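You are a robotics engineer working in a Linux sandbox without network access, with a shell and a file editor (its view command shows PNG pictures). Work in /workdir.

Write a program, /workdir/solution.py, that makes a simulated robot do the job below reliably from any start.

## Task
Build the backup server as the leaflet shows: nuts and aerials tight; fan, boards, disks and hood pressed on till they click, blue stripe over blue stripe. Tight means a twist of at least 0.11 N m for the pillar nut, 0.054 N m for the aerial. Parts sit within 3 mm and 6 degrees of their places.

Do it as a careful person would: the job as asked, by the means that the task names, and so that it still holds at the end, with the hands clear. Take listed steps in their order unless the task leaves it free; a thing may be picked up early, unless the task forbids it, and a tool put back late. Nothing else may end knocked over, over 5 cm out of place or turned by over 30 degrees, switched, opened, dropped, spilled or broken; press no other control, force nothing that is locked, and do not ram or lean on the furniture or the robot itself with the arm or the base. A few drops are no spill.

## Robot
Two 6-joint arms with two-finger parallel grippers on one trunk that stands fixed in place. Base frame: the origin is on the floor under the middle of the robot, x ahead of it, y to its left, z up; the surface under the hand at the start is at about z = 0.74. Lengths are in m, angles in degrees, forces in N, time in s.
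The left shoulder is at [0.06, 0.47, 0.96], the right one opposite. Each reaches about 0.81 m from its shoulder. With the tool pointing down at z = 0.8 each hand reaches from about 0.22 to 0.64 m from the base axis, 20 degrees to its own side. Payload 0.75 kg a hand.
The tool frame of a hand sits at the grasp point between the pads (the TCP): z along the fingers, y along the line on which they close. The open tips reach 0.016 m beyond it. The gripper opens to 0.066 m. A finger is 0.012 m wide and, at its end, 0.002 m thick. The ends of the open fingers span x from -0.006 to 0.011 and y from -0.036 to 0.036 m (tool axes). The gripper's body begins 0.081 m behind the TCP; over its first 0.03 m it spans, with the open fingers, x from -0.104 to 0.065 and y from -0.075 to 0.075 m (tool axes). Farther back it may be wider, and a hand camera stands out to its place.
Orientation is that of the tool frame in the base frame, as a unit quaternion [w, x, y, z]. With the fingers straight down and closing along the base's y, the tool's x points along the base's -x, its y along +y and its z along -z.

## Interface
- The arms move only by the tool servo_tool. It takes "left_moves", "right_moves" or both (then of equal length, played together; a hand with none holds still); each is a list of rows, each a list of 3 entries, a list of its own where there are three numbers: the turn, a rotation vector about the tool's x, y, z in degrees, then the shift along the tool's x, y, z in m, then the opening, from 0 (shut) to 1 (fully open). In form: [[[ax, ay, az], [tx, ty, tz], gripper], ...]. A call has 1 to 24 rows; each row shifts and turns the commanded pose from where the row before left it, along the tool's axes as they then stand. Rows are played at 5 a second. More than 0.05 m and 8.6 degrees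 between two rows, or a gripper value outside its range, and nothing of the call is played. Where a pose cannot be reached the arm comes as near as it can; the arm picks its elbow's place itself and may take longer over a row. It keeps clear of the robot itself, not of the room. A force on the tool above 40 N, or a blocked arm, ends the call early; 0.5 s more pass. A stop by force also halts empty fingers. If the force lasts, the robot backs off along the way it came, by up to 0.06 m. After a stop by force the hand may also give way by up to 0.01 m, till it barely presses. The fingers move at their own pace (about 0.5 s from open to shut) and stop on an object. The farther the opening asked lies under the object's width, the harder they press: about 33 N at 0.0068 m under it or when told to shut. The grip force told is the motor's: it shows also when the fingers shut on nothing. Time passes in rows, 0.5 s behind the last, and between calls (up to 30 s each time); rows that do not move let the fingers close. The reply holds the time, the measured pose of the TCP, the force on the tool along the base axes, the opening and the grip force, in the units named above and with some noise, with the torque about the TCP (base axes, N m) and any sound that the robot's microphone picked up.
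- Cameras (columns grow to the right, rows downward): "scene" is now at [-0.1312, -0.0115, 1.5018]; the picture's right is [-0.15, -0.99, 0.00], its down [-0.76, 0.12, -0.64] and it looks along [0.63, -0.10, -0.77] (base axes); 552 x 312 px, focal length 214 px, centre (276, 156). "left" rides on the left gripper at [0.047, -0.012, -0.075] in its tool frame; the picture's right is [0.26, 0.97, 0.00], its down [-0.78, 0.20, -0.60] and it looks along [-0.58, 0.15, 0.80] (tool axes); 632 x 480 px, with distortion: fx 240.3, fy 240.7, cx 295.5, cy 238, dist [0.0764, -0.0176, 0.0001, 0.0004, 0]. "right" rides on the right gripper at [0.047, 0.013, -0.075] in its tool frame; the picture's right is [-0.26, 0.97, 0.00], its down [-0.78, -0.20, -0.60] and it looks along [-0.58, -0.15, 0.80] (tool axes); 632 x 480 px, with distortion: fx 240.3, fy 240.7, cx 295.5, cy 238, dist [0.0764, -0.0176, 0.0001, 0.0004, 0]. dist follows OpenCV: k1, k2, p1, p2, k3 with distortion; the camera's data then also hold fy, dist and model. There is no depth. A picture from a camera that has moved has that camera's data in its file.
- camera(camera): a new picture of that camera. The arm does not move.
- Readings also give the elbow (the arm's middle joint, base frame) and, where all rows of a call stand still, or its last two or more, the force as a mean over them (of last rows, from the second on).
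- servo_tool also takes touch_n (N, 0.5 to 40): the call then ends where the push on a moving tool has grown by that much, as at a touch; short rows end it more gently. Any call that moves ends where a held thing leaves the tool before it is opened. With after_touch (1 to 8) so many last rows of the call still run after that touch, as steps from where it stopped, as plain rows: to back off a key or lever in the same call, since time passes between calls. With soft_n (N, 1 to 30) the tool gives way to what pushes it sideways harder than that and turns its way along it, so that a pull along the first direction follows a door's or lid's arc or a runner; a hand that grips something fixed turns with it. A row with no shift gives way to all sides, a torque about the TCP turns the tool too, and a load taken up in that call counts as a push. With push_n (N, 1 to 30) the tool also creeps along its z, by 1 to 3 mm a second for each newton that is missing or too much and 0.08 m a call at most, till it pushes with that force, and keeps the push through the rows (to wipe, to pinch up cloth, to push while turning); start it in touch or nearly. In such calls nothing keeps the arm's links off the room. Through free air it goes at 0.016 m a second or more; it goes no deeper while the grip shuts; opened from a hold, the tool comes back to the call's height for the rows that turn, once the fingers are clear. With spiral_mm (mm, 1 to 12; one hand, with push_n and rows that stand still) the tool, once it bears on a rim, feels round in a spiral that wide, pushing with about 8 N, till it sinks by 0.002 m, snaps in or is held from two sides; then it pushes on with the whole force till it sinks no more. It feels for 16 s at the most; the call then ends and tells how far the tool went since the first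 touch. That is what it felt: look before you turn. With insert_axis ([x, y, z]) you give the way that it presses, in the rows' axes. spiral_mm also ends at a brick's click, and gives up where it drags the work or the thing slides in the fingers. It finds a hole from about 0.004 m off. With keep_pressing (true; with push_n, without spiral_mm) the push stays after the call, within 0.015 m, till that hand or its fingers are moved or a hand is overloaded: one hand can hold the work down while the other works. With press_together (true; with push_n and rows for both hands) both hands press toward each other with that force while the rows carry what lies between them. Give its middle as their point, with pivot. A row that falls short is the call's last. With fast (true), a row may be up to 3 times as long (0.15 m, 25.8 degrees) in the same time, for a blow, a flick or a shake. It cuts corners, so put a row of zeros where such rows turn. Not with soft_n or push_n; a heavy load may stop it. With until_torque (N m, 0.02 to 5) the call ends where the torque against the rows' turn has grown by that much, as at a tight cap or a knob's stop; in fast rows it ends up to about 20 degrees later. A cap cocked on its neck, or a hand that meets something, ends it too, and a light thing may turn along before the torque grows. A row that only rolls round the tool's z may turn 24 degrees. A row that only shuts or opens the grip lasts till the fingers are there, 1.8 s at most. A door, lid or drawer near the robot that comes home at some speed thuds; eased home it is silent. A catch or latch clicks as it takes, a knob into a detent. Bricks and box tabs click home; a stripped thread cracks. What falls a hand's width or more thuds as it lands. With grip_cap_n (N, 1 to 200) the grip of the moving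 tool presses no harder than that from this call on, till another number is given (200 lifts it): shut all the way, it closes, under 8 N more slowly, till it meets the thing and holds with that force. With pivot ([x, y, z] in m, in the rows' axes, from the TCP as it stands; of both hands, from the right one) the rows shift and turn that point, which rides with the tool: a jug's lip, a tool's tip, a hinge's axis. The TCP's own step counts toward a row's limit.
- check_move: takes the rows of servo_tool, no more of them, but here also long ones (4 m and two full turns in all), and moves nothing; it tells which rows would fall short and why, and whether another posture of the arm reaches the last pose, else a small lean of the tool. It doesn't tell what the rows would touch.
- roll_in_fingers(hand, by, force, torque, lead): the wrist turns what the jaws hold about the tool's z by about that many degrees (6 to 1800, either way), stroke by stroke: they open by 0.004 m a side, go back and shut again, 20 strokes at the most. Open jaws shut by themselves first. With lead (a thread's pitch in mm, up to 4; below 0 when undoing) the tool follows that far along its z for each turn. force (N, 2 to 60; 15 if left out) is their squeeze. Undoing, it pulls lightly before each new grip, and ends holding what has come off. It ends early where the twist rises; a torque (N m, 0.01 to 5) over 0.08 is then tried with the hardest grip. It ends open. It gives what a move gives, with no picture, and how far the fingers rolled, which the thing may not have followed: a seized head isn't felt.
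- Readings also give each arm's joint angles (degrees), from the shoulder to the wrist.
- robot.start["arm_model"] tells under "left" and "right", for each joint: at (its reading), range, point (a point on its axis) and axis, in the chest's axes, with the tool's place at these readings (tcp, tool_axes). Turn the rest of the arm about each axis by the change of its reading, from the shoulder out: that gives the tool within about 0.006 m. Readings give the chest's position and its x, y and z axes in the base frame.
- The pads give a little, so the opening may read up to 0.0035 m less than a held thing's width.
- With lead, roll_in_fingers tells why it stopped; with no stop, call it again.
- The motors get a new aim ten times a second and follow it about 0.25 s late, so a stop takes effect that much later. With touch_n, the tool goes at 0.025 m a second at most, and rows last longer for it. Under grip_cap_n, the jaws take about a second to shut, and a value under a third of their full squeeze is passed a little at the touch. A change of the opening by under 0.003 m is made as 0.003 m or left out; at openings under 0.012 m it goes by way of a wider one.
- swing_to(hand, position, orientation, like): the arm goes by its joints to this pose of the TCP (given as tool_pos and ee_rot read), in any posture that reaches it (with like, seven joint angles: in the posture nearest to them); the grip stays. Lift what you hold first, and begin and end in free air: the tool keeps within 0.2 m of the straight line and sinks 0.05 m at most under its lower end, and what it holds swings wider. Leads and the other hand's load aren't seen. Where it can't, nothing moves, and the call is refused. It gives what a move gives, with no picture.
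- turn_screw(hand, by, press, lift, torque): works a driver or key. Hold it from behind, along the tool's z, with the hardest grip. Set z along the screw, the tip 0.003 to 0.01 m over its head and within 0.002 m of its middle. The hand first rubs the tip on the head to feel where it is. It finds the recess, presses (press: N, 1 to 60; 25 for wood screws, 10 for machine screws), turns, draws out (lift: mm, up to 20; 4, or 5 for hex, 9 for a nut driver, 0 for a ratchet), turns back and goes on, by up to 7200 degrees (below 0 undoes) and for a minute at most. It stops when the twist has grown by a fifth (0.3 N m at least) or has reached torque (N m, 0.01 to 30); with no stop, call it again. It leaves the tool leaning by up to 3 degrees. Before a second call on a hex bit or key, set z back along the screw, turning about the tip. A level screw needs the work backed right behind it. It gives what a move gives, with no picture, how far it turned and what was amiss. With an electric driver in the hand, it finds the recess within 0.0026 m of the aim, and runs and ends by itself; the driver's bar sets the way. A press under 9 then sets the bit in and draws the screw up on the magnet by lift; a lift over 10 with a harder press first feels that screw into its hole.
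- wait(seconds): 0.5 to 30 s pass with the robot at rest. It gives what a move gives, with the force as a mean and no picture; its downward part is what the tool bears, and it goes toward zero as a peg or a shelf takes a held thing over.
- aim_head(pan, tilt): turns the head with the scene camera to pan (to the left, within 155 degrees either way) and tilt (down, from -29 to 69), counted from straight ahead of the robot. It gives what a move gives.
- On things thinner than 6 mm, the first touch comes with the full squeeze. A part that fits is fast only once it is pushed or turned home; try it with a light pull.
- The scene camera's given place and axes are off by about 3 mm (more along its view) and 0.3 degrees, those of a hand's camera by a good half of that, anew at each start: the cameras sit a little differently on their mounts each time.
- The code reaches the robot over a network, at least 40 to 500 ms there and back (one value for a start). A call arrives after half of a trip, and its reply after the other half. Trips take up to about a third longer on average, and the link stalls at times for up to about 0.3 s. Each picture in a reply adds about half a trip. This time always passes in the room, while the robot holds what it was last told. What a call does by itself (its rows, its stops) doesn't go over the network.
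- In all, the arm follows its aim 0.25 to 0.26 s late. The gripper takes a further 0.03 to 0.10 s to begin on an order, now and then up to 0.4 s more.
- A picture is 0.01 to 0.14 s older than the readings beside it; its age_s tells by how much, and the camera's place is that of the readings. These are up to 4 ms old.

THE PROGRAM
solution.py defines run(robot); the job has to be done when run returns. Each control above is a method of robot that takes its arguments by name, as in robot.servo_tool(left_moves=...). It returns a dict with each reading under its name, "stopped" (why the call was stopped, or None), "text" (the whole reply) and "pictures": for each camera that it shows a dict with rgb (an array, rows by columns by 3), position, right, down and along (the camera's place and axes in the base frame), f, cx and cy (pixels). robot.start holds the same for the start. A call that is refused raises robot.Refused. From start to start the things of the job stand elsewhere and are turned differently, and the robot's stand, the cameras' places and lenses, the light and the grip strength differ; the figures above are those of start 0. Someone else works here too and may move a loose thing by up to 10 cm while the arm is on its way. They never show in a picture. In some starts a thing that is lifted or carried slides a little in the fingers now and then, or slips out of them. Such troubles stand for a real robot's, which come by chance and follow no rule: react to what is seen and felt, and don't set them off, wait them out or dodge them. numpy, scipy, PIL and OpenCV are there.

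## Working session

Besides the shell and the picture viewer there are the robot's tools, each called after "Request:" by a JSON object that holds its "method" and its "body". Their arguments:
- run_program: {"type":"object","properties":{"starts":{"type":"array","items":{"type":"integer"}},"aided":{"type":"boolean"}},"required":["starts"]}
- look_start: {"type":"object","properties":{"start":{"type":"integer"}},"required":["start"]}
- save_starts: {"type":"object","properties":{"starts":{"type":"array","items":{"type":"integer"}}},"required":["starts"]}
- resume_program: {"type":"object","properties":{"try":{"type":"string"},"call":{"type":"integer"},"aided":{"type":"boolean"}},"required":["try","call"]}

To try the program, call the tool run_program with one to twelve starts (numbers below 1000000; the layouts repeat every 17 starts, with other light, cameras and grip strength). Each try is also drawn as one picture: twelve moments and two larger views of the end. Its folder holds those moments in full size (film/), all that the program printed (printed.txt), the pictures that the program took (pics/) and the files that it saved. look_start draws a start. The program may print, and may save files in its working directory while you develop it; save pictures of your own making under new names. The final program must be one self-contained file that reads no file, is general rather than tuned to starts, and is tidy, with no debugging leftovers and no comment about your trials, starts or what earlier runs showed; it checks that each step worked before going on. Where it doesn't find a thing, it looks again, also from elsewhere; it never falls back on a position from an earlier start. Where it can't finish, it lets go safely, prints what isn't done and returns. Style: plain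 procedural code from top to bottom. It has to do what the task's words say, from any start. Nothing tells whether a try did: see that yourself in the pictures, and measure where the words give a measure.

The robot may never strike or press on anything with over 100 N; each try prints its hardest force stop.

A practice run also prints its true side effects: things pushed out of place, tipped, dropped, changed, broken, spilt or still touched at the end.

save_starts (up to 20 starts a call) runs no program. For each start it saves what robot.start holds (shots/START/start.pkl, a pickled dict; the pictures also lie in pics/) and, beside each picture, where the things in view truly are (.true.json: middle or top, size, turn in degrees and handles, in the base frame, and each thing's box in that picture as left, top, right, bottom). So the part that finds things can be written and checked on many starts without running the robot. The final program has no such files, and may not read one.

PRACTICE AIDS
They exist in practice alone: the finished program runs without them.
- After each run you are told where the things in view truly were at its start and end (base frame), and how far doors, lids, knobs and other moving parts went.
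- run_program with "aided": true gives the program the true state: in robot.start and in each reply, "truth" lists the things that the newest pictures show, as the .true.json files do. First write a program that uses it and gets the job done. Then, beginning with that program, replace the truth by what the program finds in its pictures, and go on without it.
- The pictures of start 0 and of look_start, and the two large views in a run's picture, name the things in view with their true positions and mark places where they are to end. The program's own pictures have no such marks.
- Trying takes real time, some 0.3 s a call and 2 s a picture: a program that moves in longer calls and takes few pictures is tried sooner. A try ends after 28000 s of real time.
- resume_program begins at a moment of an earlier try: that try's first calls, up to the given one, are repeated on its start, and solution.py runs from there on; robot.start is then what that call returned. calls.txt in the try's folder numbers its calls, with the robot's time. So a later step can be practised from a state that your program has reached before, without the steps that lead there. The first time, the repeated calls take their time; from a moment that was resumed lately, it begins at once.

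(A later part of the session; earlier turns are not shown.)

```bash
cd /workdir; cat src/30_vision.py src/35_world.py
```

```text
# ---------------------------------------------------------------- pictures

# Shadows change brightness but not colour, so a change of colour counts for more.
COLOUR_FIRST = (1.8 * np.eye(3) - 1.1 / 3).astype(np.float32)


def make_view(picture):
    image = cv2.GaussianBlur(picture["rgb"].astype(np.float32), (0, 0), 0.6)
    axes = Rotation.from_matrix(np.array([picture["right"], picture["down"], picture["along"]]).T).as_matrix()
    return dict(rgb=picture["rgb"], image=image, told=frame(axes, picture["position"]),
                focal=np.array([picture["f"], picture.get("fy", picture["f"])]),
                centre=np.array([picture["cx"], picture["cy"]]), dist=np.array(picture.get("dist", [0.0] * 5), float),
                gain=np.percentile(image[::4, ::4].reshape(-1, 3), 88, axis=0) / LOOKS["table"][0])


def project(view, points):
    """Pixels of points that are given in the camera's frame."""
    k1, k2, p1, p2, k3 = view["dist"]
    depth = np.maximum(points[..., 2], 1e-3)
    x, y = points[..., 0] / depth, points[..., 1] / depth
    r2 = np.minimum(x * x + y * y, 3.5)
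    scale = 1 + r2 * (k1 + r2 * (k2 + r2 * k3))
    return np.stack([x * scale + 2 * p1 * x * y + p2 * (r2 + 2 * x * x),
                     y * scale + 2 * p2 * x * y + p1 * (r2 + 2 * y * y)], -1) * view["focal"] + view["centre"]


def in_picture(view, pixels, margin=3):
    rows, columns = view["image"].shape[:2]
    return ((pixels >= margin) & (pixels < np.array([columns, rows]) - 1 - margin)).all(-1)


def sample(image, pixels):
    pixels = np.clip(pixels, -1e4, 1e4).astype(np.float32)
    return cv2.remap(image, pixels[..., 0], pixels[..., 1], cv2.INTER_LINEAR, borderMode=cv2.BORDER_REPLICATE)


def cast(rays, bodies, up):
    """What rays from the camera meet first: depth, colour and how far that may stray.

    bodies: (shape, pose in the camera's frame). up: the vertical in the camera's frame.
    """
    depth = np.full(len(rays), np.inf)
    colour = np.tile(np.array(LOOKS["table"][0], float), (len(rays), 1))
    stray = np.full(len(rays), float(LOOKS["table"][2]))
    for shape, pose in bodies:
        eye = inverse(pose)[:3, 3]
        ways = rays @ pose[:3, :3]
        ways[np.abs(ways) < 1e-9] = 1e-9
        a, b = (shape["low"] - eye) / ways, (shape["high"] - eye) / ways
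        near = np.flatnonzero(np.maximum(np.minimum(a, b).max(1), 0) < np.maximum(a, b).min(1))
        if not len(near):
            continue
        normals = shape["planes"][:, :3].astype(np.float32)
        facing = ways[near].astype(np.float32) @ normals.T
        facing[np.abs(facing) < 1e-9] = 1e-9
        reach = -(normals @ eye + shape["planes"][:, 3]).astype(np.float32) / facing
        entries = np.where(facing < 0, reach, -np.inf)
        enter = np.maximum.reduceat(entries, shape["first"], axis=1)
        leave = np.minimum.reduceat(np.where(facing > 0, reach, np.inf), shape["first"], axis=1)
        enter[(enter > leave) | (enter < 0)] = np.inf
        solid, hit = enter.argmin(1), enter.min(1)
        first = hit < depth[near]
        face = (entries[first] == hit[first, None]).argmax(1)
        level = np.clip(normals[face] @ (up @ pose[:3, :3]), 0, 1)[:, None]
        looks = shape["looks"][solid[first]]
        depth[near[first]] = hit[first]
        colour[near[first]] = looks[:, :3] * level + looks[:, 3:6] * (1 - level)
        stray[near[first]] = looks[:, 6]
    return depth, colour, stray


def visible_edges(view, shape, pose, bodies, up, spacing=4.0, most=500):
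    """Edge points of a shape that the picture should show, with the change of colour across each."""
    points, steps, owner = [shape["points"]], [shape["steps"]], [shape["owner"]]
    for i, solid in enumerate(shape["solids"]):
        if solid["seen"] and solid["taper"] is not None:
            outline = rod_outline(solid, inverse(pose)[:3, 3])
            points, steps, owner = points + [outline[0]], steps + [outline[1]], owner + [np.full(len(outline[0]), i)]
    points, steps, owner = np.vstack(points), np.vstack(steps), np.concatenate(owner)
    seen = apply(pose, points)
    pixels = project(view, seen)
    length = norm(project(view, apply(pose, points + steps)) - pixels)
    length *= in_picture(view, pixels) & (seen[:, 2] > 0.015)
    density = shape["seen"][owner]
    share = np.minimum(length / max(spacing, length @ density / (5 * most)), 1) * density
    keep = np.flatnonzero(np.diff(np.floor(np.cumsum(share)), prepend=0) > 0)
    rays = seen[keep] / seen[keep, 2:]
    clear = cast(rays, bodies, up)[0] > seen[keep, 2] - 0.4 * MM
    keep, rays = keep[clear], rays[clear]
    way = steps[keep] @ pose[:3, :3].T
    way = unit(way - rays * way[:, 2:])
    aside = np.c_[-way[:, 1], way[:, 0], np.zeros(len(way))] / view["focal"][0]
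    depth, colour, stray = (v.reshape(4, len(keep), *v.shape[1:]) for v in
                            cast(np.vstack([rays + aside * d for d in (-0.6, 0.6, -2, 2)]), bodies, up))
    sharp, wide, stray = colour[1] - colour[0], colour[3] - colour[2], np.hypot(stray[0], stray[1])
    change = (sharp + wide) / 2
    good = (norm(sharp) > 22) & (norm(change) > 22) & ((sharp * wide).sum(1) > 0.3 * norm(sharp) ** 2)
    good &= depth[:2].min(0) > seen[keep, 2] * 0.96
    good &= depth[2:].min(0) > seen[keep, 2] * 0.85
    keep = keep[good]
    return dict(points=points[keep], steps=steps[keep], owner=owner[keep], change=change[good] * view["gain"],
                signed=norm(change[good]) > 1.9 * stray[good])


def edge_pixels(view, edges, pose):
    pixels = project(view, apply(pose, edges["points"]))
    way = unit(project(view, apply(pose, edges["points"] + 0.2 * edges["steps"])) - pixels)
    return pixels, np.c_[-way[:, 1], way[:, 0]]


def edge_answer(edges, slope):
    """How well colour slopes (edge, trial, rgb) agree with the change expected at each edge; 1 is in full."""
    change, slope = edges["change"] @ COLOUR_FIRST, slope @ COLOUR_FIRST
    size = norm(change)[:, None]
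    along = np.einsum("etc,ec->et", slope, change) / size
    along = np.where(edges["signed"][:, None], along, np.abs(along))
    return np.maximum(along, 0) ** 2 / (norm(slope) + 1e-6) / (0.075 * size + 4)


def find_edges(view, edges, pose, reach):
    """Adds to `edges` the best few places across each at which the picture shows such a change."""
    pixels, normals = edge_pixels(view, edges, pose)
    offsets = np.arange(-reach - 1, reach + 1.01, 0.5)
    line = pixels[:, None] + offsets[:, None] * normals[:, None]
    way = np.c_[normals[:, 1], -normals[:, 0]][:, None]
    profile = sum(sample(view["image"], line + way * d) for d in (-1.0, 0.0, 1.0)) / 3
    answer = edge_answer(edges, profile[:, 2:] - profile[:, :-2])
    left, middle, right = answer[:, :-2], answer[:, 1:-1], answer[:, 2:]
    peaks = np.where((middle > left) & (middle >= right) & (middle > 0.25), middle, 0)
    places = offsets[2:-2] + 0.25 * (left - right) / np.minimum(left + right - 2 * middle, -1e-6)
    best = np.argsort(-peaks, axis=1)[:, :4]
    strength = np.take_along_axis(peaks, best, 1)
    edges.update(pixels=pixels, normals=normals, places=np.take_along_axis(places, best, 1),
                 strength=np.tanh(strength) * np.sqrt(strength / (strength[:, :1] + 1e-9)))


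def edge_misfit(view, edges, pose, width):
    """Each edge's distance to its likeliest match, its weight, and how a twist of the shape changes that distance."""
    seen = apply(pose, edges["points"])
    pixels = project(view, seen)
    gaps = edges["places"] - ((pixels - edges["pixels"]) * edges["normals"]).sum(1)[:, None]
    weights = edges["strength"] / (1 + (gaps / width) ** 2) ** 2
    best = weights.argmax(1)[:, None]
    slope = np.stack([((project(view, seen + axis * 1e-5) - pixels) * edges["normals"]).sum(1) / 1e-5
                      for axis in pose[:3, :3].T], 1)
    return (np.take_along_axis(gaps, best, 1)[:, 0], np.take_along_axis(weights, best, 1)[:, 0],
            np.c_[slope, np.cross(edges["points"], slope)])


def slopes(view):
    """Colour slopes along the columns and the rows, smoothed for a coarse search."""
    if "slopes" not in view:
        smooth = cv2.GaussianBlur(view["image"], (0, 0), 0.9)
        view["slopes"] = [cv2.Sobel(smooth, cv2.CV_32F, dx, 1 - dx, scale=0.18) for dx in (1, 0)]
    return view["slopes"]


def score_poses(view, edges, poses, most=130):
    """For each pose of the shape, the share of its edges that the picture bears out."""
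    edges = {key: value[::max(1, len(value) // most)] for key, value in edges.items()}
    scores = []
    for batch in np.array_split(np.asarray(poses, np.float32), len(poses) // 1500 + 1):
        seen = np.einsum("tij,ej->eti", batch[:, :3, :3], edges["points"], optimize=True) + batch[:, :3, 3]
        pixels = project(view, seen)
        way = np.einsum("tij,ej->eti", batch[:, :3, :3], edges["steps"], optimize=True)
        way = unit(way[..., :2] - seen[..., :2] * way[..., 2:] / seen[..., 2:])
        across, down = (sample(slope, pixels) for slope in slopes(view))
        answer = edge_answer(edges, down * way[..., :1] - across * way[..., 1:])
        scores.append((np.tanh(answer) * in_picture(view, pixels)).mean(0))
    return np.concatenate(scores)


def moved_poses(pose, twists):
    steps = np.tile(np.eye(4), (len(twists), 1, 1))
    steps[:, :3, :3] = Rotation.from_rotvec(twists[:, 3:]).as_matrix()
    steps[:, :3, 3] = twists[:, :3]
    return pose @ steps


def likely_twists(view, edges, pose, doubt, count=4):
    """Tries a grid over the three ways in which the doubt moves the edges most, and gives the best few twists."""
    values, vectors = np.linalg.eigh(doubt)
    root = vectors * np.sqrt(np.maximum(values, 0))
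    pixels, normals = edge_pixels(view, edges, pose)
    effect = np.stack([((project(view, apply(pose @ from_twist(way * 0.01), edges["points"])) - pixels) * normals).sum(1)
                       for way in root.T], 1) * 100
    sizes, ways = np.linalg.svd(effect / np.sqrt(len(effect)), full_matrices=False)[1:]
    pitch = max(1.3, (np.prod(np.maximum(6 * sizes[:3], 1.3)) / 9000) ** (1 / 3))
    axes = [np.arange(-int(3 * size / pitch), int(3 * size / pitch) + 1) * pitch for size in sizes[:3]]
    grid = np.stack(np.meshgrid(*axes), -1).reshape(-1, 3)
    grid = grid[norm(grid / sizes[:3]) <= 3.01]
    twists = (grid / sizes[:3]) @ ways[:3] @ root.T
    scores = score_poses(view, edges, moved_poses(pose, twists)) - 0.004 * norm(grid / sizes[:3]) ** 2
    best = []
    while len(best) < count and scores.max() > (0.8 * top if best else -1):
        i = scores.argmax()
        top = top if best else scores[i]
        best.append(twists[i])
        scores[norm(grid - grid[i]) < 2.2 * pitch] = -1
    return best


def settle_twist(view, edges, pose, twist, trust, reach):
    """Pulls the shape's edges onto the picture's. Gives the twist, what the picture says about it, and the share found."""
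    find_edges(view, edges, pose @ from_twist(twist), reach)
    worth = min(1.0, 150 / len(edges["points"])) / 0.7 ** 2
    for width in [w for w in (4, 3, 2, 1.5, 1.2, 1, 1) if w < reach]:
        gaps, weights, slope = edge_misfit(view, edges, pose @ from_twist(twist), width)
        told = slope.T @ (slope * weights[:, None]) * worth
        twist = twist + np.linalg.solve(told + trust, slope.T @ (weights * gaps) * worth - trust @ twist)
    return twist, told, weights.mean()


def fit_shape(view, shape, pose, doubt, bodies, up):
    """Finds a shape near `pose` (camera frame), with `doubt` the covariance of the twist that takes it to the truth."""
    edges = visible_edges(view, shape, pose, bodies + [(shape, pose)], up, spacing=3.0)
    if len(edges["points"]) < 12:
        return None
    trust = np.linalg.inv(doubt)
    trials = [settle_twist(view, dict(edges), pose, twist, trust, 5) for twist in likely_twists(view, edges, pose, doubt)]
    twist = max(trials, key=lambda t: t[2] - 0.003 * t[0] @ trust @ t[0])[0]
    found = pose @ from_twist(twist)
    edges = visible_edges(view, shape, found, bodies + [(shape, found)], up, spacing=3.0)
    if len(edges["points"]) < 12:
        return None
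    twist, told, share = settle_twist(view, edges, pose, twist, trust, 3)
    return dict(twist=twist, told=told, trust=trust, share=share, edges=edges, pose=pose @ from_twist(twist),
                surprise=np.sqrt(twist @ trust @ twist))


# ---------------------------------------------------------------- what is known of the room

# Hands, cameras and things hang in one tree of frames. One Kalman filter holds the doubt about all of them,
# and about the offsets of the joints, by which a hand truly lies some degrees from where it is read.

MOUNTS = {"left": from_twist(np.array([0.04705, -0.01249, -0.07465, -0.54422, -0.41868, 1.26413])),
          "right": from_twist(np.array([0.04719, 0.01224, -0.07577, -0.44837, -0.58196, 1.75971]))}
STATES = [hand + part for hand in HANDS for part in ("", " joints", " camera")] + list(THINGS)
SLOT = {name: slice(6 * i, 6 * i + 6) for i, name in enumerate(STATES)}
DOUBT = np.zeros((6 * len(STATES), 6 * len(STATES)))
NODES = {}


def spread(shifts, turns):
    """The covariance of a twist, from its deviations in mm and degrees."""
    return np.diag(np.r_[np.ones(3) * shifts * MM, np.ones(3) * turns * DEG] ** 2)


def spread_about(centre, shifts, turns):
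    """The same, where the deviations are given along and about the axes of the frame `centre`."""
    return adjoint(centre) @ spread(shifts, turns) @ adjoint(centre).T


WOBBLE = spread(0.9, 0.3)
MOUNT_DOUBT = spread((1.2, 1.2, 2.3), 0.22)
OFFSETS_DOUBT = np.diag((np.array([1.2, 0.5, 0.5, 2.5, 2.0, 2.5]) * DEG) ** 2)


def note(name, parent, pose, doubt):
    """Starts afresh with a thing that lies at `pose` in its parent's frame."""
    NODES[name] = dict(parent=parent, pose=pose)
    DOUBT[SLOT[name]] = DOUBT[:, SLOT[name]] = 0
    loosen(name, doubt)


def loosen(name, doubt):
    DOUBT[SLOT[name], SLOT[name]] += doubt


def pose_of(name):
    if name is None:
        return np.eye(4)
    node = NODES[name]
    if name in HANDS:
        return tool_pose(name, node["joints"] + node["offsets"]) @ node["pose"]
    return pose_of(node["parent"]) @ node["pose"]


def between(base, name):
    return inverse(pose_of(base)) @ pose_of(name)


def sway(name):
    """How the filter's states move a frame, as a twist in that frame."""
    slope = np.zeros((6, len(DOUBT)))
    if name is None:
        return slope
    node = NODES[name]
    if name in HANDS:
        slope[:, SLOT[name + " joints"]] = np.kron(np.eye(2), pose_of(name)[:3, :3].T) @ jacobian(name, node["joints"] + node["offsets"])
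    else:
        slope = adjoint(inverse(node["pose"])) @ sway(node["parent"])
    slope[:, SLOT[name]] += np.eye(6)
    return slope


def sway_between(base, name):
    return sway(name) - adjoint(between(name, base)) @ sway(base)


def doubt_between(base, name):
    slope = sway_between(base, name)
    return slope @ DOUBT @ slope.T


def learn(base, name, told, pull):
    """Takes in a measure of one frame from another: its information matrix, and that times the twist measured."""
    slope = sway_between(base, name)
    gain = DOUBT @ slope.T @ np.linalg.inv(np.eye(6) + told @ slope @ DOUBT @ slope.T)
    change = gain @ pull
    DOUBT[:] -= gain @ told @ slope @ DOUBT
    DOUBT[:] = (DOUBT + DOUBT.T) / 2
    for key, node in NODES.items():
        node["pose"] = node["pose"] @ from_twist(change[SLOT[key]])
    for hand in HANDS:
        NODES[hand]["offsets"] += change[SLOT[hand + " joints"]]


def insist(base, name, pose, doubt):
    """Takes in that a thing lies at `pose` in the frame of `base`, give or take `doubt`."""
    told = np.linalg.inv(doubt)
    learn(base, name, told, told @ to_twist(between(name, base) @ pose))


def attach(name, parent):
    """From now on the thing moves with this parent."""
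    change = np.eye(len(DOUBT))
    change[SLOT[name]] = sway_between(parent, name)
    DOUBT[:] = change @ DOUBT @ change.T
    NODES[name].update(pose=between(parent, name), parent=parent)


def rides_on(name, base):
    return name == base or (name in NODES and rides_on(NODES[name]["parent"], base))


def stand_at(hand, joints):
    """Notes new joint readings. The farther the hand has gone, the less its small stray is still the same."""
    node = NODES[hand]
    gone = norm(to_twist(inverse(tool_pose(hand, node["joints"])) @ tool_pose(hand, joints)) * (1, 1, 1, 0.12, 0.12, 0.12))
    kept = np.exp(-(gone / 0.2) ** 1.5)
    DOUBT[SLOT[hand]] *= kept
    DOUBT[:, SLOT[hand]] *= kept
    loosen(hand, (1 - kept ** 2) * WOBBLE)
    node.update(joints=joints, pose=from_twist(kept * to_twist(node["pose"])))


def readings_for(hand, pose):
    """The joint readings at which the hand truly has this pose (or these poses)."""
    return joints_for(hand, pose @ inverse(NODES[hand]["pose"])) - NODES[hand]["offsets"]


def note_hands():
    NODES.clear()
    for hand in HANDS:
        note(hand, None, np.eye(4), WOBBLE)
        note(hand + " camera", hand, MOUNTS[hand], MOUNT_DOUBT)
        NODES[hand].update(joints=np.zeros(6), offsets=np.zeros(6))
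        DOUBT[SLOT[hand + " joints"]] = DOUBT[:, SLOT[hand + " joints"]] = 0
        loosen(hand + " joints", OFFSETS_DOUBT)
```

```bash
cd /workdir; cat src/40_arms.py src/42_room.py src/45_looking.py
```

```text
# ---------------------------------------------------------------- moving the arms

# The joints sag under gravity and have a dead band, so each aim is set beyond its goal by both.
SAG = np.array([[0, 0, 0], [-2.5, -2.1, -0.55], [0, -2.0, -0.5], [0, 0, -2.0], [0, 0, -2.6], [0, 0, 0]]) * DEG
DEAD_BAND = np.array([0.35, 0.15, 0.37, 0.14, 0.1, 0.28]) * DEG
BAND_PER_SAG = np.array([0, 0.55, 0, 0, 0, 0])
FULL_WIDTH = 0.066
LEVERS = np.array([1, 1, 1, 0.05, 0.05, 0.05])

ARMS = {}
SESSION = {}


class Trouble(Exception):
    """A step did not go as it should."""


def take_readings(reply):
    for hand in HANDS:
        joints = np.delete(reply[hand + "_joint angles"], 2) * DEG * JOINT_SIGNS[hand]
        slope = jacobian(hand, joints)[:3] * 0.035 * DEG
        gap = reply[hand + "_tool_pos"] - tool_pose(hand, joints)[:3, 3]
        joints += slope.T @ np.linalg.solve(slope @ slope.T + (0.08 * MM) ** 2 * np.eye(3), gap) * 0.035 * DEG
        ARMS[hand].update(joints=joints, width=reply[hand + "_width"], squeeze=reply[hand + "_grasp_force"],
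                          force=np.array(reply[hand + "_wrist_force"]), torque=np.array(reply[hand + "_wrist_torque"]))
        stand_at(hand, joints)
    SESSION["text"] = reply.get("text", "")
    return reply


def sag(hand, joints):
    frames = joint_frames(hand, joints)
    elbow, wrist, tcp = frames[2][:3, 3], frames[3][:3, 3], apply(frames[5], HAND_LENGTH * Z)
    links = np.array([elbow - SHOULDERS[hand], wrist - elbow, tcp - wrist])
    axes = np.array([T[:3, :3] @ axis for T, axis in zip(frames, JOINT_AXES)])
    return (SAG * (axes @ np.cross(links, -Z).T)).sum(1)


def yielding(hand, joints, wrench):
    """How far the aims must lie beyond the joints for the tool to exert this force and torque."""
    return jacobian(hand, joints).T @ wrench / STIFFNESS


def lead(hand, joints, ways):
    """How far each aim must lie beyond its joint to move it this way (-1 or 1), or to leave it at rest (0)."""
    droop = sag(hand, joints) + yielding(hand, joints, np.r_[ARMS[hand]["load"] * Z, 0, 0, 0])
    low, high = ARMS[hand]["slack"] + droop + np.outer((-1, 1), DEAD_BAND + BAND_PER_SAG * np.abs(droop))
    return (high + low) / 2 + ways * np.maximum(high - low, 0) / 2


def send(hand, aims, width=None, **options):
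    """Leads the hand through these joint aims. Gives the reason if it was stopped on the way."""
    arm = ARMS[hand]
    arm["opening"] = arm["opening"] if width is None else float(np.clip(width / FULL_WIDTH, 0, 1))
    rows, last = [], arm["aim"]
    for aim in aims:
        whole = to_twist(inverse(tool_pose(hand, last)) @ tool_pose(hand, aim))
        count = 1 + int(max(norm(whole[:3]) / 0.045, norm(whole[3:]) / (8 * DEG), np.abs(aim - last).max() / (9 * DEG)))
        poses = [tool_pose(hand, joints) for joints in np.linspace(last, aim, count + 1)]
        steps = [to_twist(inverse(a) @ b) for a, b in zip(poses, poses[1:])]
        rows += [[(step[3:] / DEG).tolist(), step[:3].tolist(), arm["opening"]] for step in steps]
        last = aim
    for first in range(0, len(rows), 24):
        reply = take_readings(SESSION["robot"].servo_tool(**{hand + "_moves": rows[first:first + 24]}, **options))
        if reply["stopped"]:
            arm["aim"] = arm["joints"]
            return reply["stopped"]
    arm["aim"] = last
    return None


def ways_between(hand, start, goal):
    return np.sign(goal - start) * (np.abs(goal - start) * norm(jacobian(hand, start).T * LEVERS) > 0.2 * MM)


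def glide(hand, goal, rows, push=np.zeros(6), width=None):
    """Moves straight to these joint readings, at the end pushing with this wrench if something is in the way."""
    start = ARMS[hand]["joints"]
    ways = ways_between(hand, start, goal)
    shares = (1 - np.cos(np.linspace(0.5 if rows > 3 else 1.5, np.pi, rows + 1)[1:])) / 2
    aims = [joints + lead(hand, joints, ways) for joints in start + np.outer(shares, goal - start)]
    aims += [aims[-1] + yielding(hand, goal, push) * share for share in (0.4, 0.8, 1, 1)[:4 if push.any() else 1]]
    return send(hand, aims, width)


def move(hand, goal, pace=0.03, width=None):
    """A move through free air, with this many metres to a row."""
    start = ARMS[hand]["joints"]
    way = max(norm(jacobian(hand, (start + goal) / 2)[:3] @ (goal - start)), np.abs(goal - start).max() * 0.3)
    if glide(hand, goal, 2 + int(way / pace), width=width):
        raise Trouble("the " + hand + " hand met something")


def settle(hand, goal, tolerance=0.8 * MM, tries=4, weights=LEVERS):
    """Brings the joint readings to the goal in free air, and learns the dead bands as it goes."""
    arm = ARMS[hand]
    for _ in range(tries):
        start = arm["joints"]
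        if norm(jacobian(hand, start) @ (goal - start) * weights) < tolerance:
            return True
        move(hand, goal, 6 * MM)
        ways = ways_between(hand, start, goal)
        short = np.clip(goal - arm["joints"], -0.4 * DEG, 0.4 * DEG)
        arm["slack"] += np.where([ways < 0, ways > 0], 0.3 * short, 0)
    return False


def swing(hand, joints):
    """A free move after which the aim is known exactly."""
    pose = tool_pose(hand, joints)
    x, y, z, w = Rotation.from_matrix(pose[:3, :3]).as_quat()
    like = np.insert(joints * JOINT_SIGNS[hand] / DEG, 2, 0)
    reply = take_readings(SESSION["robot"].swing_to(hand=hand, position=pose[:3, 3].tolist(), orientation=[w, x, y, z],
                                                    like=like.tolist()))
    ARMS[hand]["aim"] = ARMS[hand]["joints"] if reply["stopped"] else joints


def wake_arms(robot):
    SESSION.update(robot=robot)
    note_hands()
    for hand in HANDS:
        ARMS[hand] = dict(opening=1.0, load=0.0, slack=np.zeros((2, 6)))
    take_readings(robot.start)
    for hand in HANDS:
        swing(hand, ARMS[hand]["joints"])


# ---------------------------------------------------------------- room to move

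DECK_FRONT, DECK_TOP = 0.185, 0.836
TIP = np.array([3.3, 0, 16.66]) * MM


def finger_balls():
    """Points on a finger with its pad in y = 0, each with the margin that it is to keep."""
    shares = np.array([0, 0.04, 0.09, 0.15, 0.22, 0.3, 0.4, 0.52, 0.65, 0.8, 1])[:, None]
    edges = (((8.6, 0), (25.5, 1)), ((-1.9, 0), (-24, 5)), ((8.6, 2), (21, 30)), ((-1.9, 2), (-22, 30)), ((3.3, 2), (0, 30)),
             ((3.3, 0), (0, 0)))
    balls = [np.array([*tip, 16.7, 0]) + shares * (np.array([*root, -45, 2]) - [*tip, 16.7, 0]) for tip, root in edges]
    return np.vstack(balls + [(x, y, z, 7) for x in (-22, 0, 24) for y in (8, 24) for z in (-51, -64, -77)]) * MM


def body_balls():
    """The rail of the fingers, the camera before it, the block behind it, and the wrist."""
    rail = [(x, y, -95, 16) for x in (-14, 0, 14) for y in np.linspace(-64, 64, 9)]
    camera = [(x, y, -84, 13) for x in (38, 54) for y in (-13, 13)]
    block = [(x, y, z, 16) for x in (-93, -74, -55) for y in (-15, 0, 15) for z in (-95, -114)]
    return np.array(rail + camera + block + [(0, 0, -130, 40), (0, 0, -165, 48), (0, 0, -200, 55)], float) * MM


FINGER_BALLS, BODY_BALLS = finger_balls(), body_balls()


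def hand_balls(width):
    return np.vstack([(FINGER_BALLS + (0, width / 2, 0, 0)) * (1, side, 1, 1) for side in SIDES] + [BODY_BALLS])


def balls_of(name):
    """Points all over a thing, in its own frame."""
    shape = shape_of(name)
    if "balls" not in shape:
        points = np.vstack([shape["points"]] + [solid_corners(solid) for solid in shape["solids"]])
        pitch = norm(shape["high"] - shape["low"]) / 22
        points = points[np.unique(np.round(points / pitch), axis=0, return_index=True)[1]]
        shape["balls"] = np.c_[points, np.zeros(len(points))]
    return shape["balls"]


def moved_balls(pose, balls):
    return np.c_[apply(pose, balls[:, :3]), balls[:, 3]]


def shape_gaps(shape, points, within):
    """How far points lie outside a shape; exact only where that is less than `within`."""
    gaps = np.maximum(shape["low"] - points, points - shape["high"]).max(-1)
    near = gaps < within
    gaps[near] = np.maximum.reduceat(points[near] @ shape["planes"][:, :3].T + shape["planes"][:, 3], shape["first"], axis=1).min(1)
    return gaps


def clearance(poses, balls, but=(), table=True, enough=0.03):
    """For each pose, the least gap between these balls and the room, leaving out some things and what rides on them."""
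    points = np.einsum("...ij,bj->...bi", poses[..., :3, :3], balls[:, :3]) + poses[..., None, :3, 3]
    x, z = points[..., 0], points[..., 2]
    gaps = np.minimum(np.maximum(x - DECK_FRONT, z - DECK_TOP), 0.8 * (SESSION.get("far", 1) - x) + 0.55 * (z - TABLE_Z))
    gaps = np.minimum(gaps, z - TABLE_Z) if table else gaps
    for name in THINGS:
        if name in NODES and not any(rides_on(name, other) for other in but):
            gaps = np.minimum(gaps, shape_gaps(shape_of(name), apply(inverse(pose_of(name)), points), enough + balls[:, 3]))
    return np.minimum((gaps - balls[:, 3]).min(-1), enough)


def held_by(hand):
    return next((name for name in THINGS if name in NODES and NODES[name]["parent"] == hand), None)


def moving_balls(hand):
    """The hand as it is now, with what it holds."""
    held = held_by(hand)
    return np.vstack([hand_balls(ARMS[hand]["width"])] + ([moved_balls(NODES[held]["pose"], balls_of(held))] if held else []))


def true_poses(hand, readings):
    return np.array([tool_pose(hand, joints + NODES[hand]["offsets"]) for joints in readings]) @ NODES[hand]["pose"]


def raised(hand, joints, height):
    """The posture in which the hand is this much higher, drawn back toward its shoulder as far as its reach demands."""
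    pose = tool_pose(hand, joints)
    back = unit((SHOULDERS[hand] - pose[:3, 3]) * (1, 1, 0))
    options = joints_for(hand, frame(p=height * Z + np.outer(np.arange(0, 0.15, 0.005), back)) @ pose)
    options[:, 5] = joints[5] + wrap(options[:, 5] - joints[5])
    return np.clip(options[np.minimum(joint_room(options), 0).argmax()], JOINT_LOW, JOINT_HIGH)


def path_clearance(hand, stops):
    readings = [joints for a, b in zip(stops, stops[1:]) for joints in np.linspace(a, b, 3 + int(np.abs(b - a).max() / (2.5 * DEG)))]
    return clearance(true_poses(hand, readings), moving_balls(hand), [hand]).min()


def travel(hand, goal):
    """Up, across and down to these joint readings, clear of all that is known."""
    start, balls = ARMS[hand]["joints"], moving_balls(hand)
    ends = true_poses(hand, [start, goal])
    lows = [(apply(pose, balls[:, :3])[:, 2] - balls[:, 3]).min() - TABLE_Z for pose in ends]
    paths = [[start, goal]] if norm(ends[0, :3, 3] - ends[1, :3, 3]) < 0.06 and np.abs(goal - start).max() < 0.5 else []
    paths += [[start] + [raised(hand, end, height - low) for end, low in zip((start, goal), lows) if low < height - 0.01] + [goal]
              for height in (0.13, 0.17, 0.21, 0.25)]
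    wanted = min(0.8 * clearance(ends, balls, [hand]).min() - 1 * MM, 0.02)
    rooms = [min(path_clearance(hand, path), wanted) for path in paths]
    if max(rooms) < min(wanted, 0):
        raise Trouble("there is no free way for the " + hand + " hand")
    for joints in paths[int(np.argmax(rooms))][1:]:
        move(hand, joints)


def park(hand):
    goal = joints_for(hand, frame(DOWN, (0.28, SHOULDERS[hand][1], 1.04)))
    if np.abs(goal - ARMS[hand]["joints"]).max() > 8 * DEG:
        travel(hand, goal)


def other(hand):
    return HANDS[1 - HANDS.index(hand)]


# ---------------------------------------------------------------- looking

def take_view(hand):
    view = make_view(SESSION["robot"].camera(camera=hand)["pictures"][hand])
    view.update(hand=hand, width=ARMS[hand]["width"], joints=joints_for(hand, view["told"] @ inverse(MOUNTS[hand])))
    ARMS[hand]["joints"] = view["joints"]
    stand_at(hand, view["joints"])
    return view


def bodies_in(view, but=None):
    """The fingers and all known things, with their poses in the camera's frame."""
    eye = inverse(pose_of(view["hand"] + " camera"))
    tool = eye @ pose_of(view["hand"])
    return ([(FINGERS[side], tool @ shift(y=side * view["width"] / 2)) for side in SIDES]
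            + [(shape_of(name), eye @ pose_of(name)) for name in THINGS if name in NODES and name != but])


def take_in(view, name, fit, floor):
    """Lets the filter learn from a fit, but never more than `floor` allows."""
    soften = np.linalg.inv(np.eye(6) + fit["told"] @ floor)
    learn(view["hand"] + " camera", name, soften @ fit["told"], soften @ (fit["told"] + fit["trust"]) @ fit["twist"])


def look_at_fingers(view):
    """The empty fingers tell how the camera sits on its mount."""
    tip, heel = np.array([8.54, 0.05, 16.66]), np.array([-1.85, 0.05, 16.66])
    lines = ((tip, heel, np.linspace(0.25, 0.75, 5)), (heel, np.array([-23.14, 5.72, -45]), np.linspace(0.04, 0.85, 30)),
             (tip, np.array([19.95, 30.21, -45]), np.linspace(0.04, 0.45, 30)))
    points = np.vstack([((a + np.outer(shares, b - a)) * MM + Y * view["width"] / 2) * (1, side, 1)
                        for side in SIDES for a, b, shares in lines])
    steps = np.vstack([np.tile(unit(b - a) * (1, side, 1) * MM, (len(shares), 1)) for side in SIDES for a, b, shares in lines])
    edges = dict(points=points, steps=steps, change=np.full((len(points), 3), 100.0), signed=np.zeros(len(points), bool))
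    hand = view["hand"]
    pose, trust, twist = between(hand + " camera", hand), np.linalg.inv(doubt_between(hand + " camera", hand)), np.zeros(6)
    for reach in (9, 5, 3):
        twist, told, share = settle_twist(view, edges, pose, twist, trust, reach)
    if share > 0.5:
        take_in(view, hand, dict(twist=twist, told=told, trust=trust), spread(0.3, 0.3))


def fit_thing(view, name, extra=0):
    camera = view["hand"] + " camera"
    doubt = doubt_between(camera, name) + spread(0.05, 0.05) + extra
    return fit_shape(view, shape_of(name), between(camera, name), doubt, bodies_in(view, name), pose_of(camera)[2, :3])


def notice(view, name, least=0.4):
    """Looks for a thing where it should be. True if it is there, False if not, None if this view cannot tell."""
    fit = fit_thing(view, name)
    if fit is None:
        return None
    if fit["share"] < least or fit["surprise"] > 6:
        return False
    shape = shape_of(name)
    take_in(view, name, fit, spread_about(frame(p=fit["edges"]["points"].mean(0)), 0.12, 0.012 / norm(shape["high"] - shape["low"])))
    return True
```

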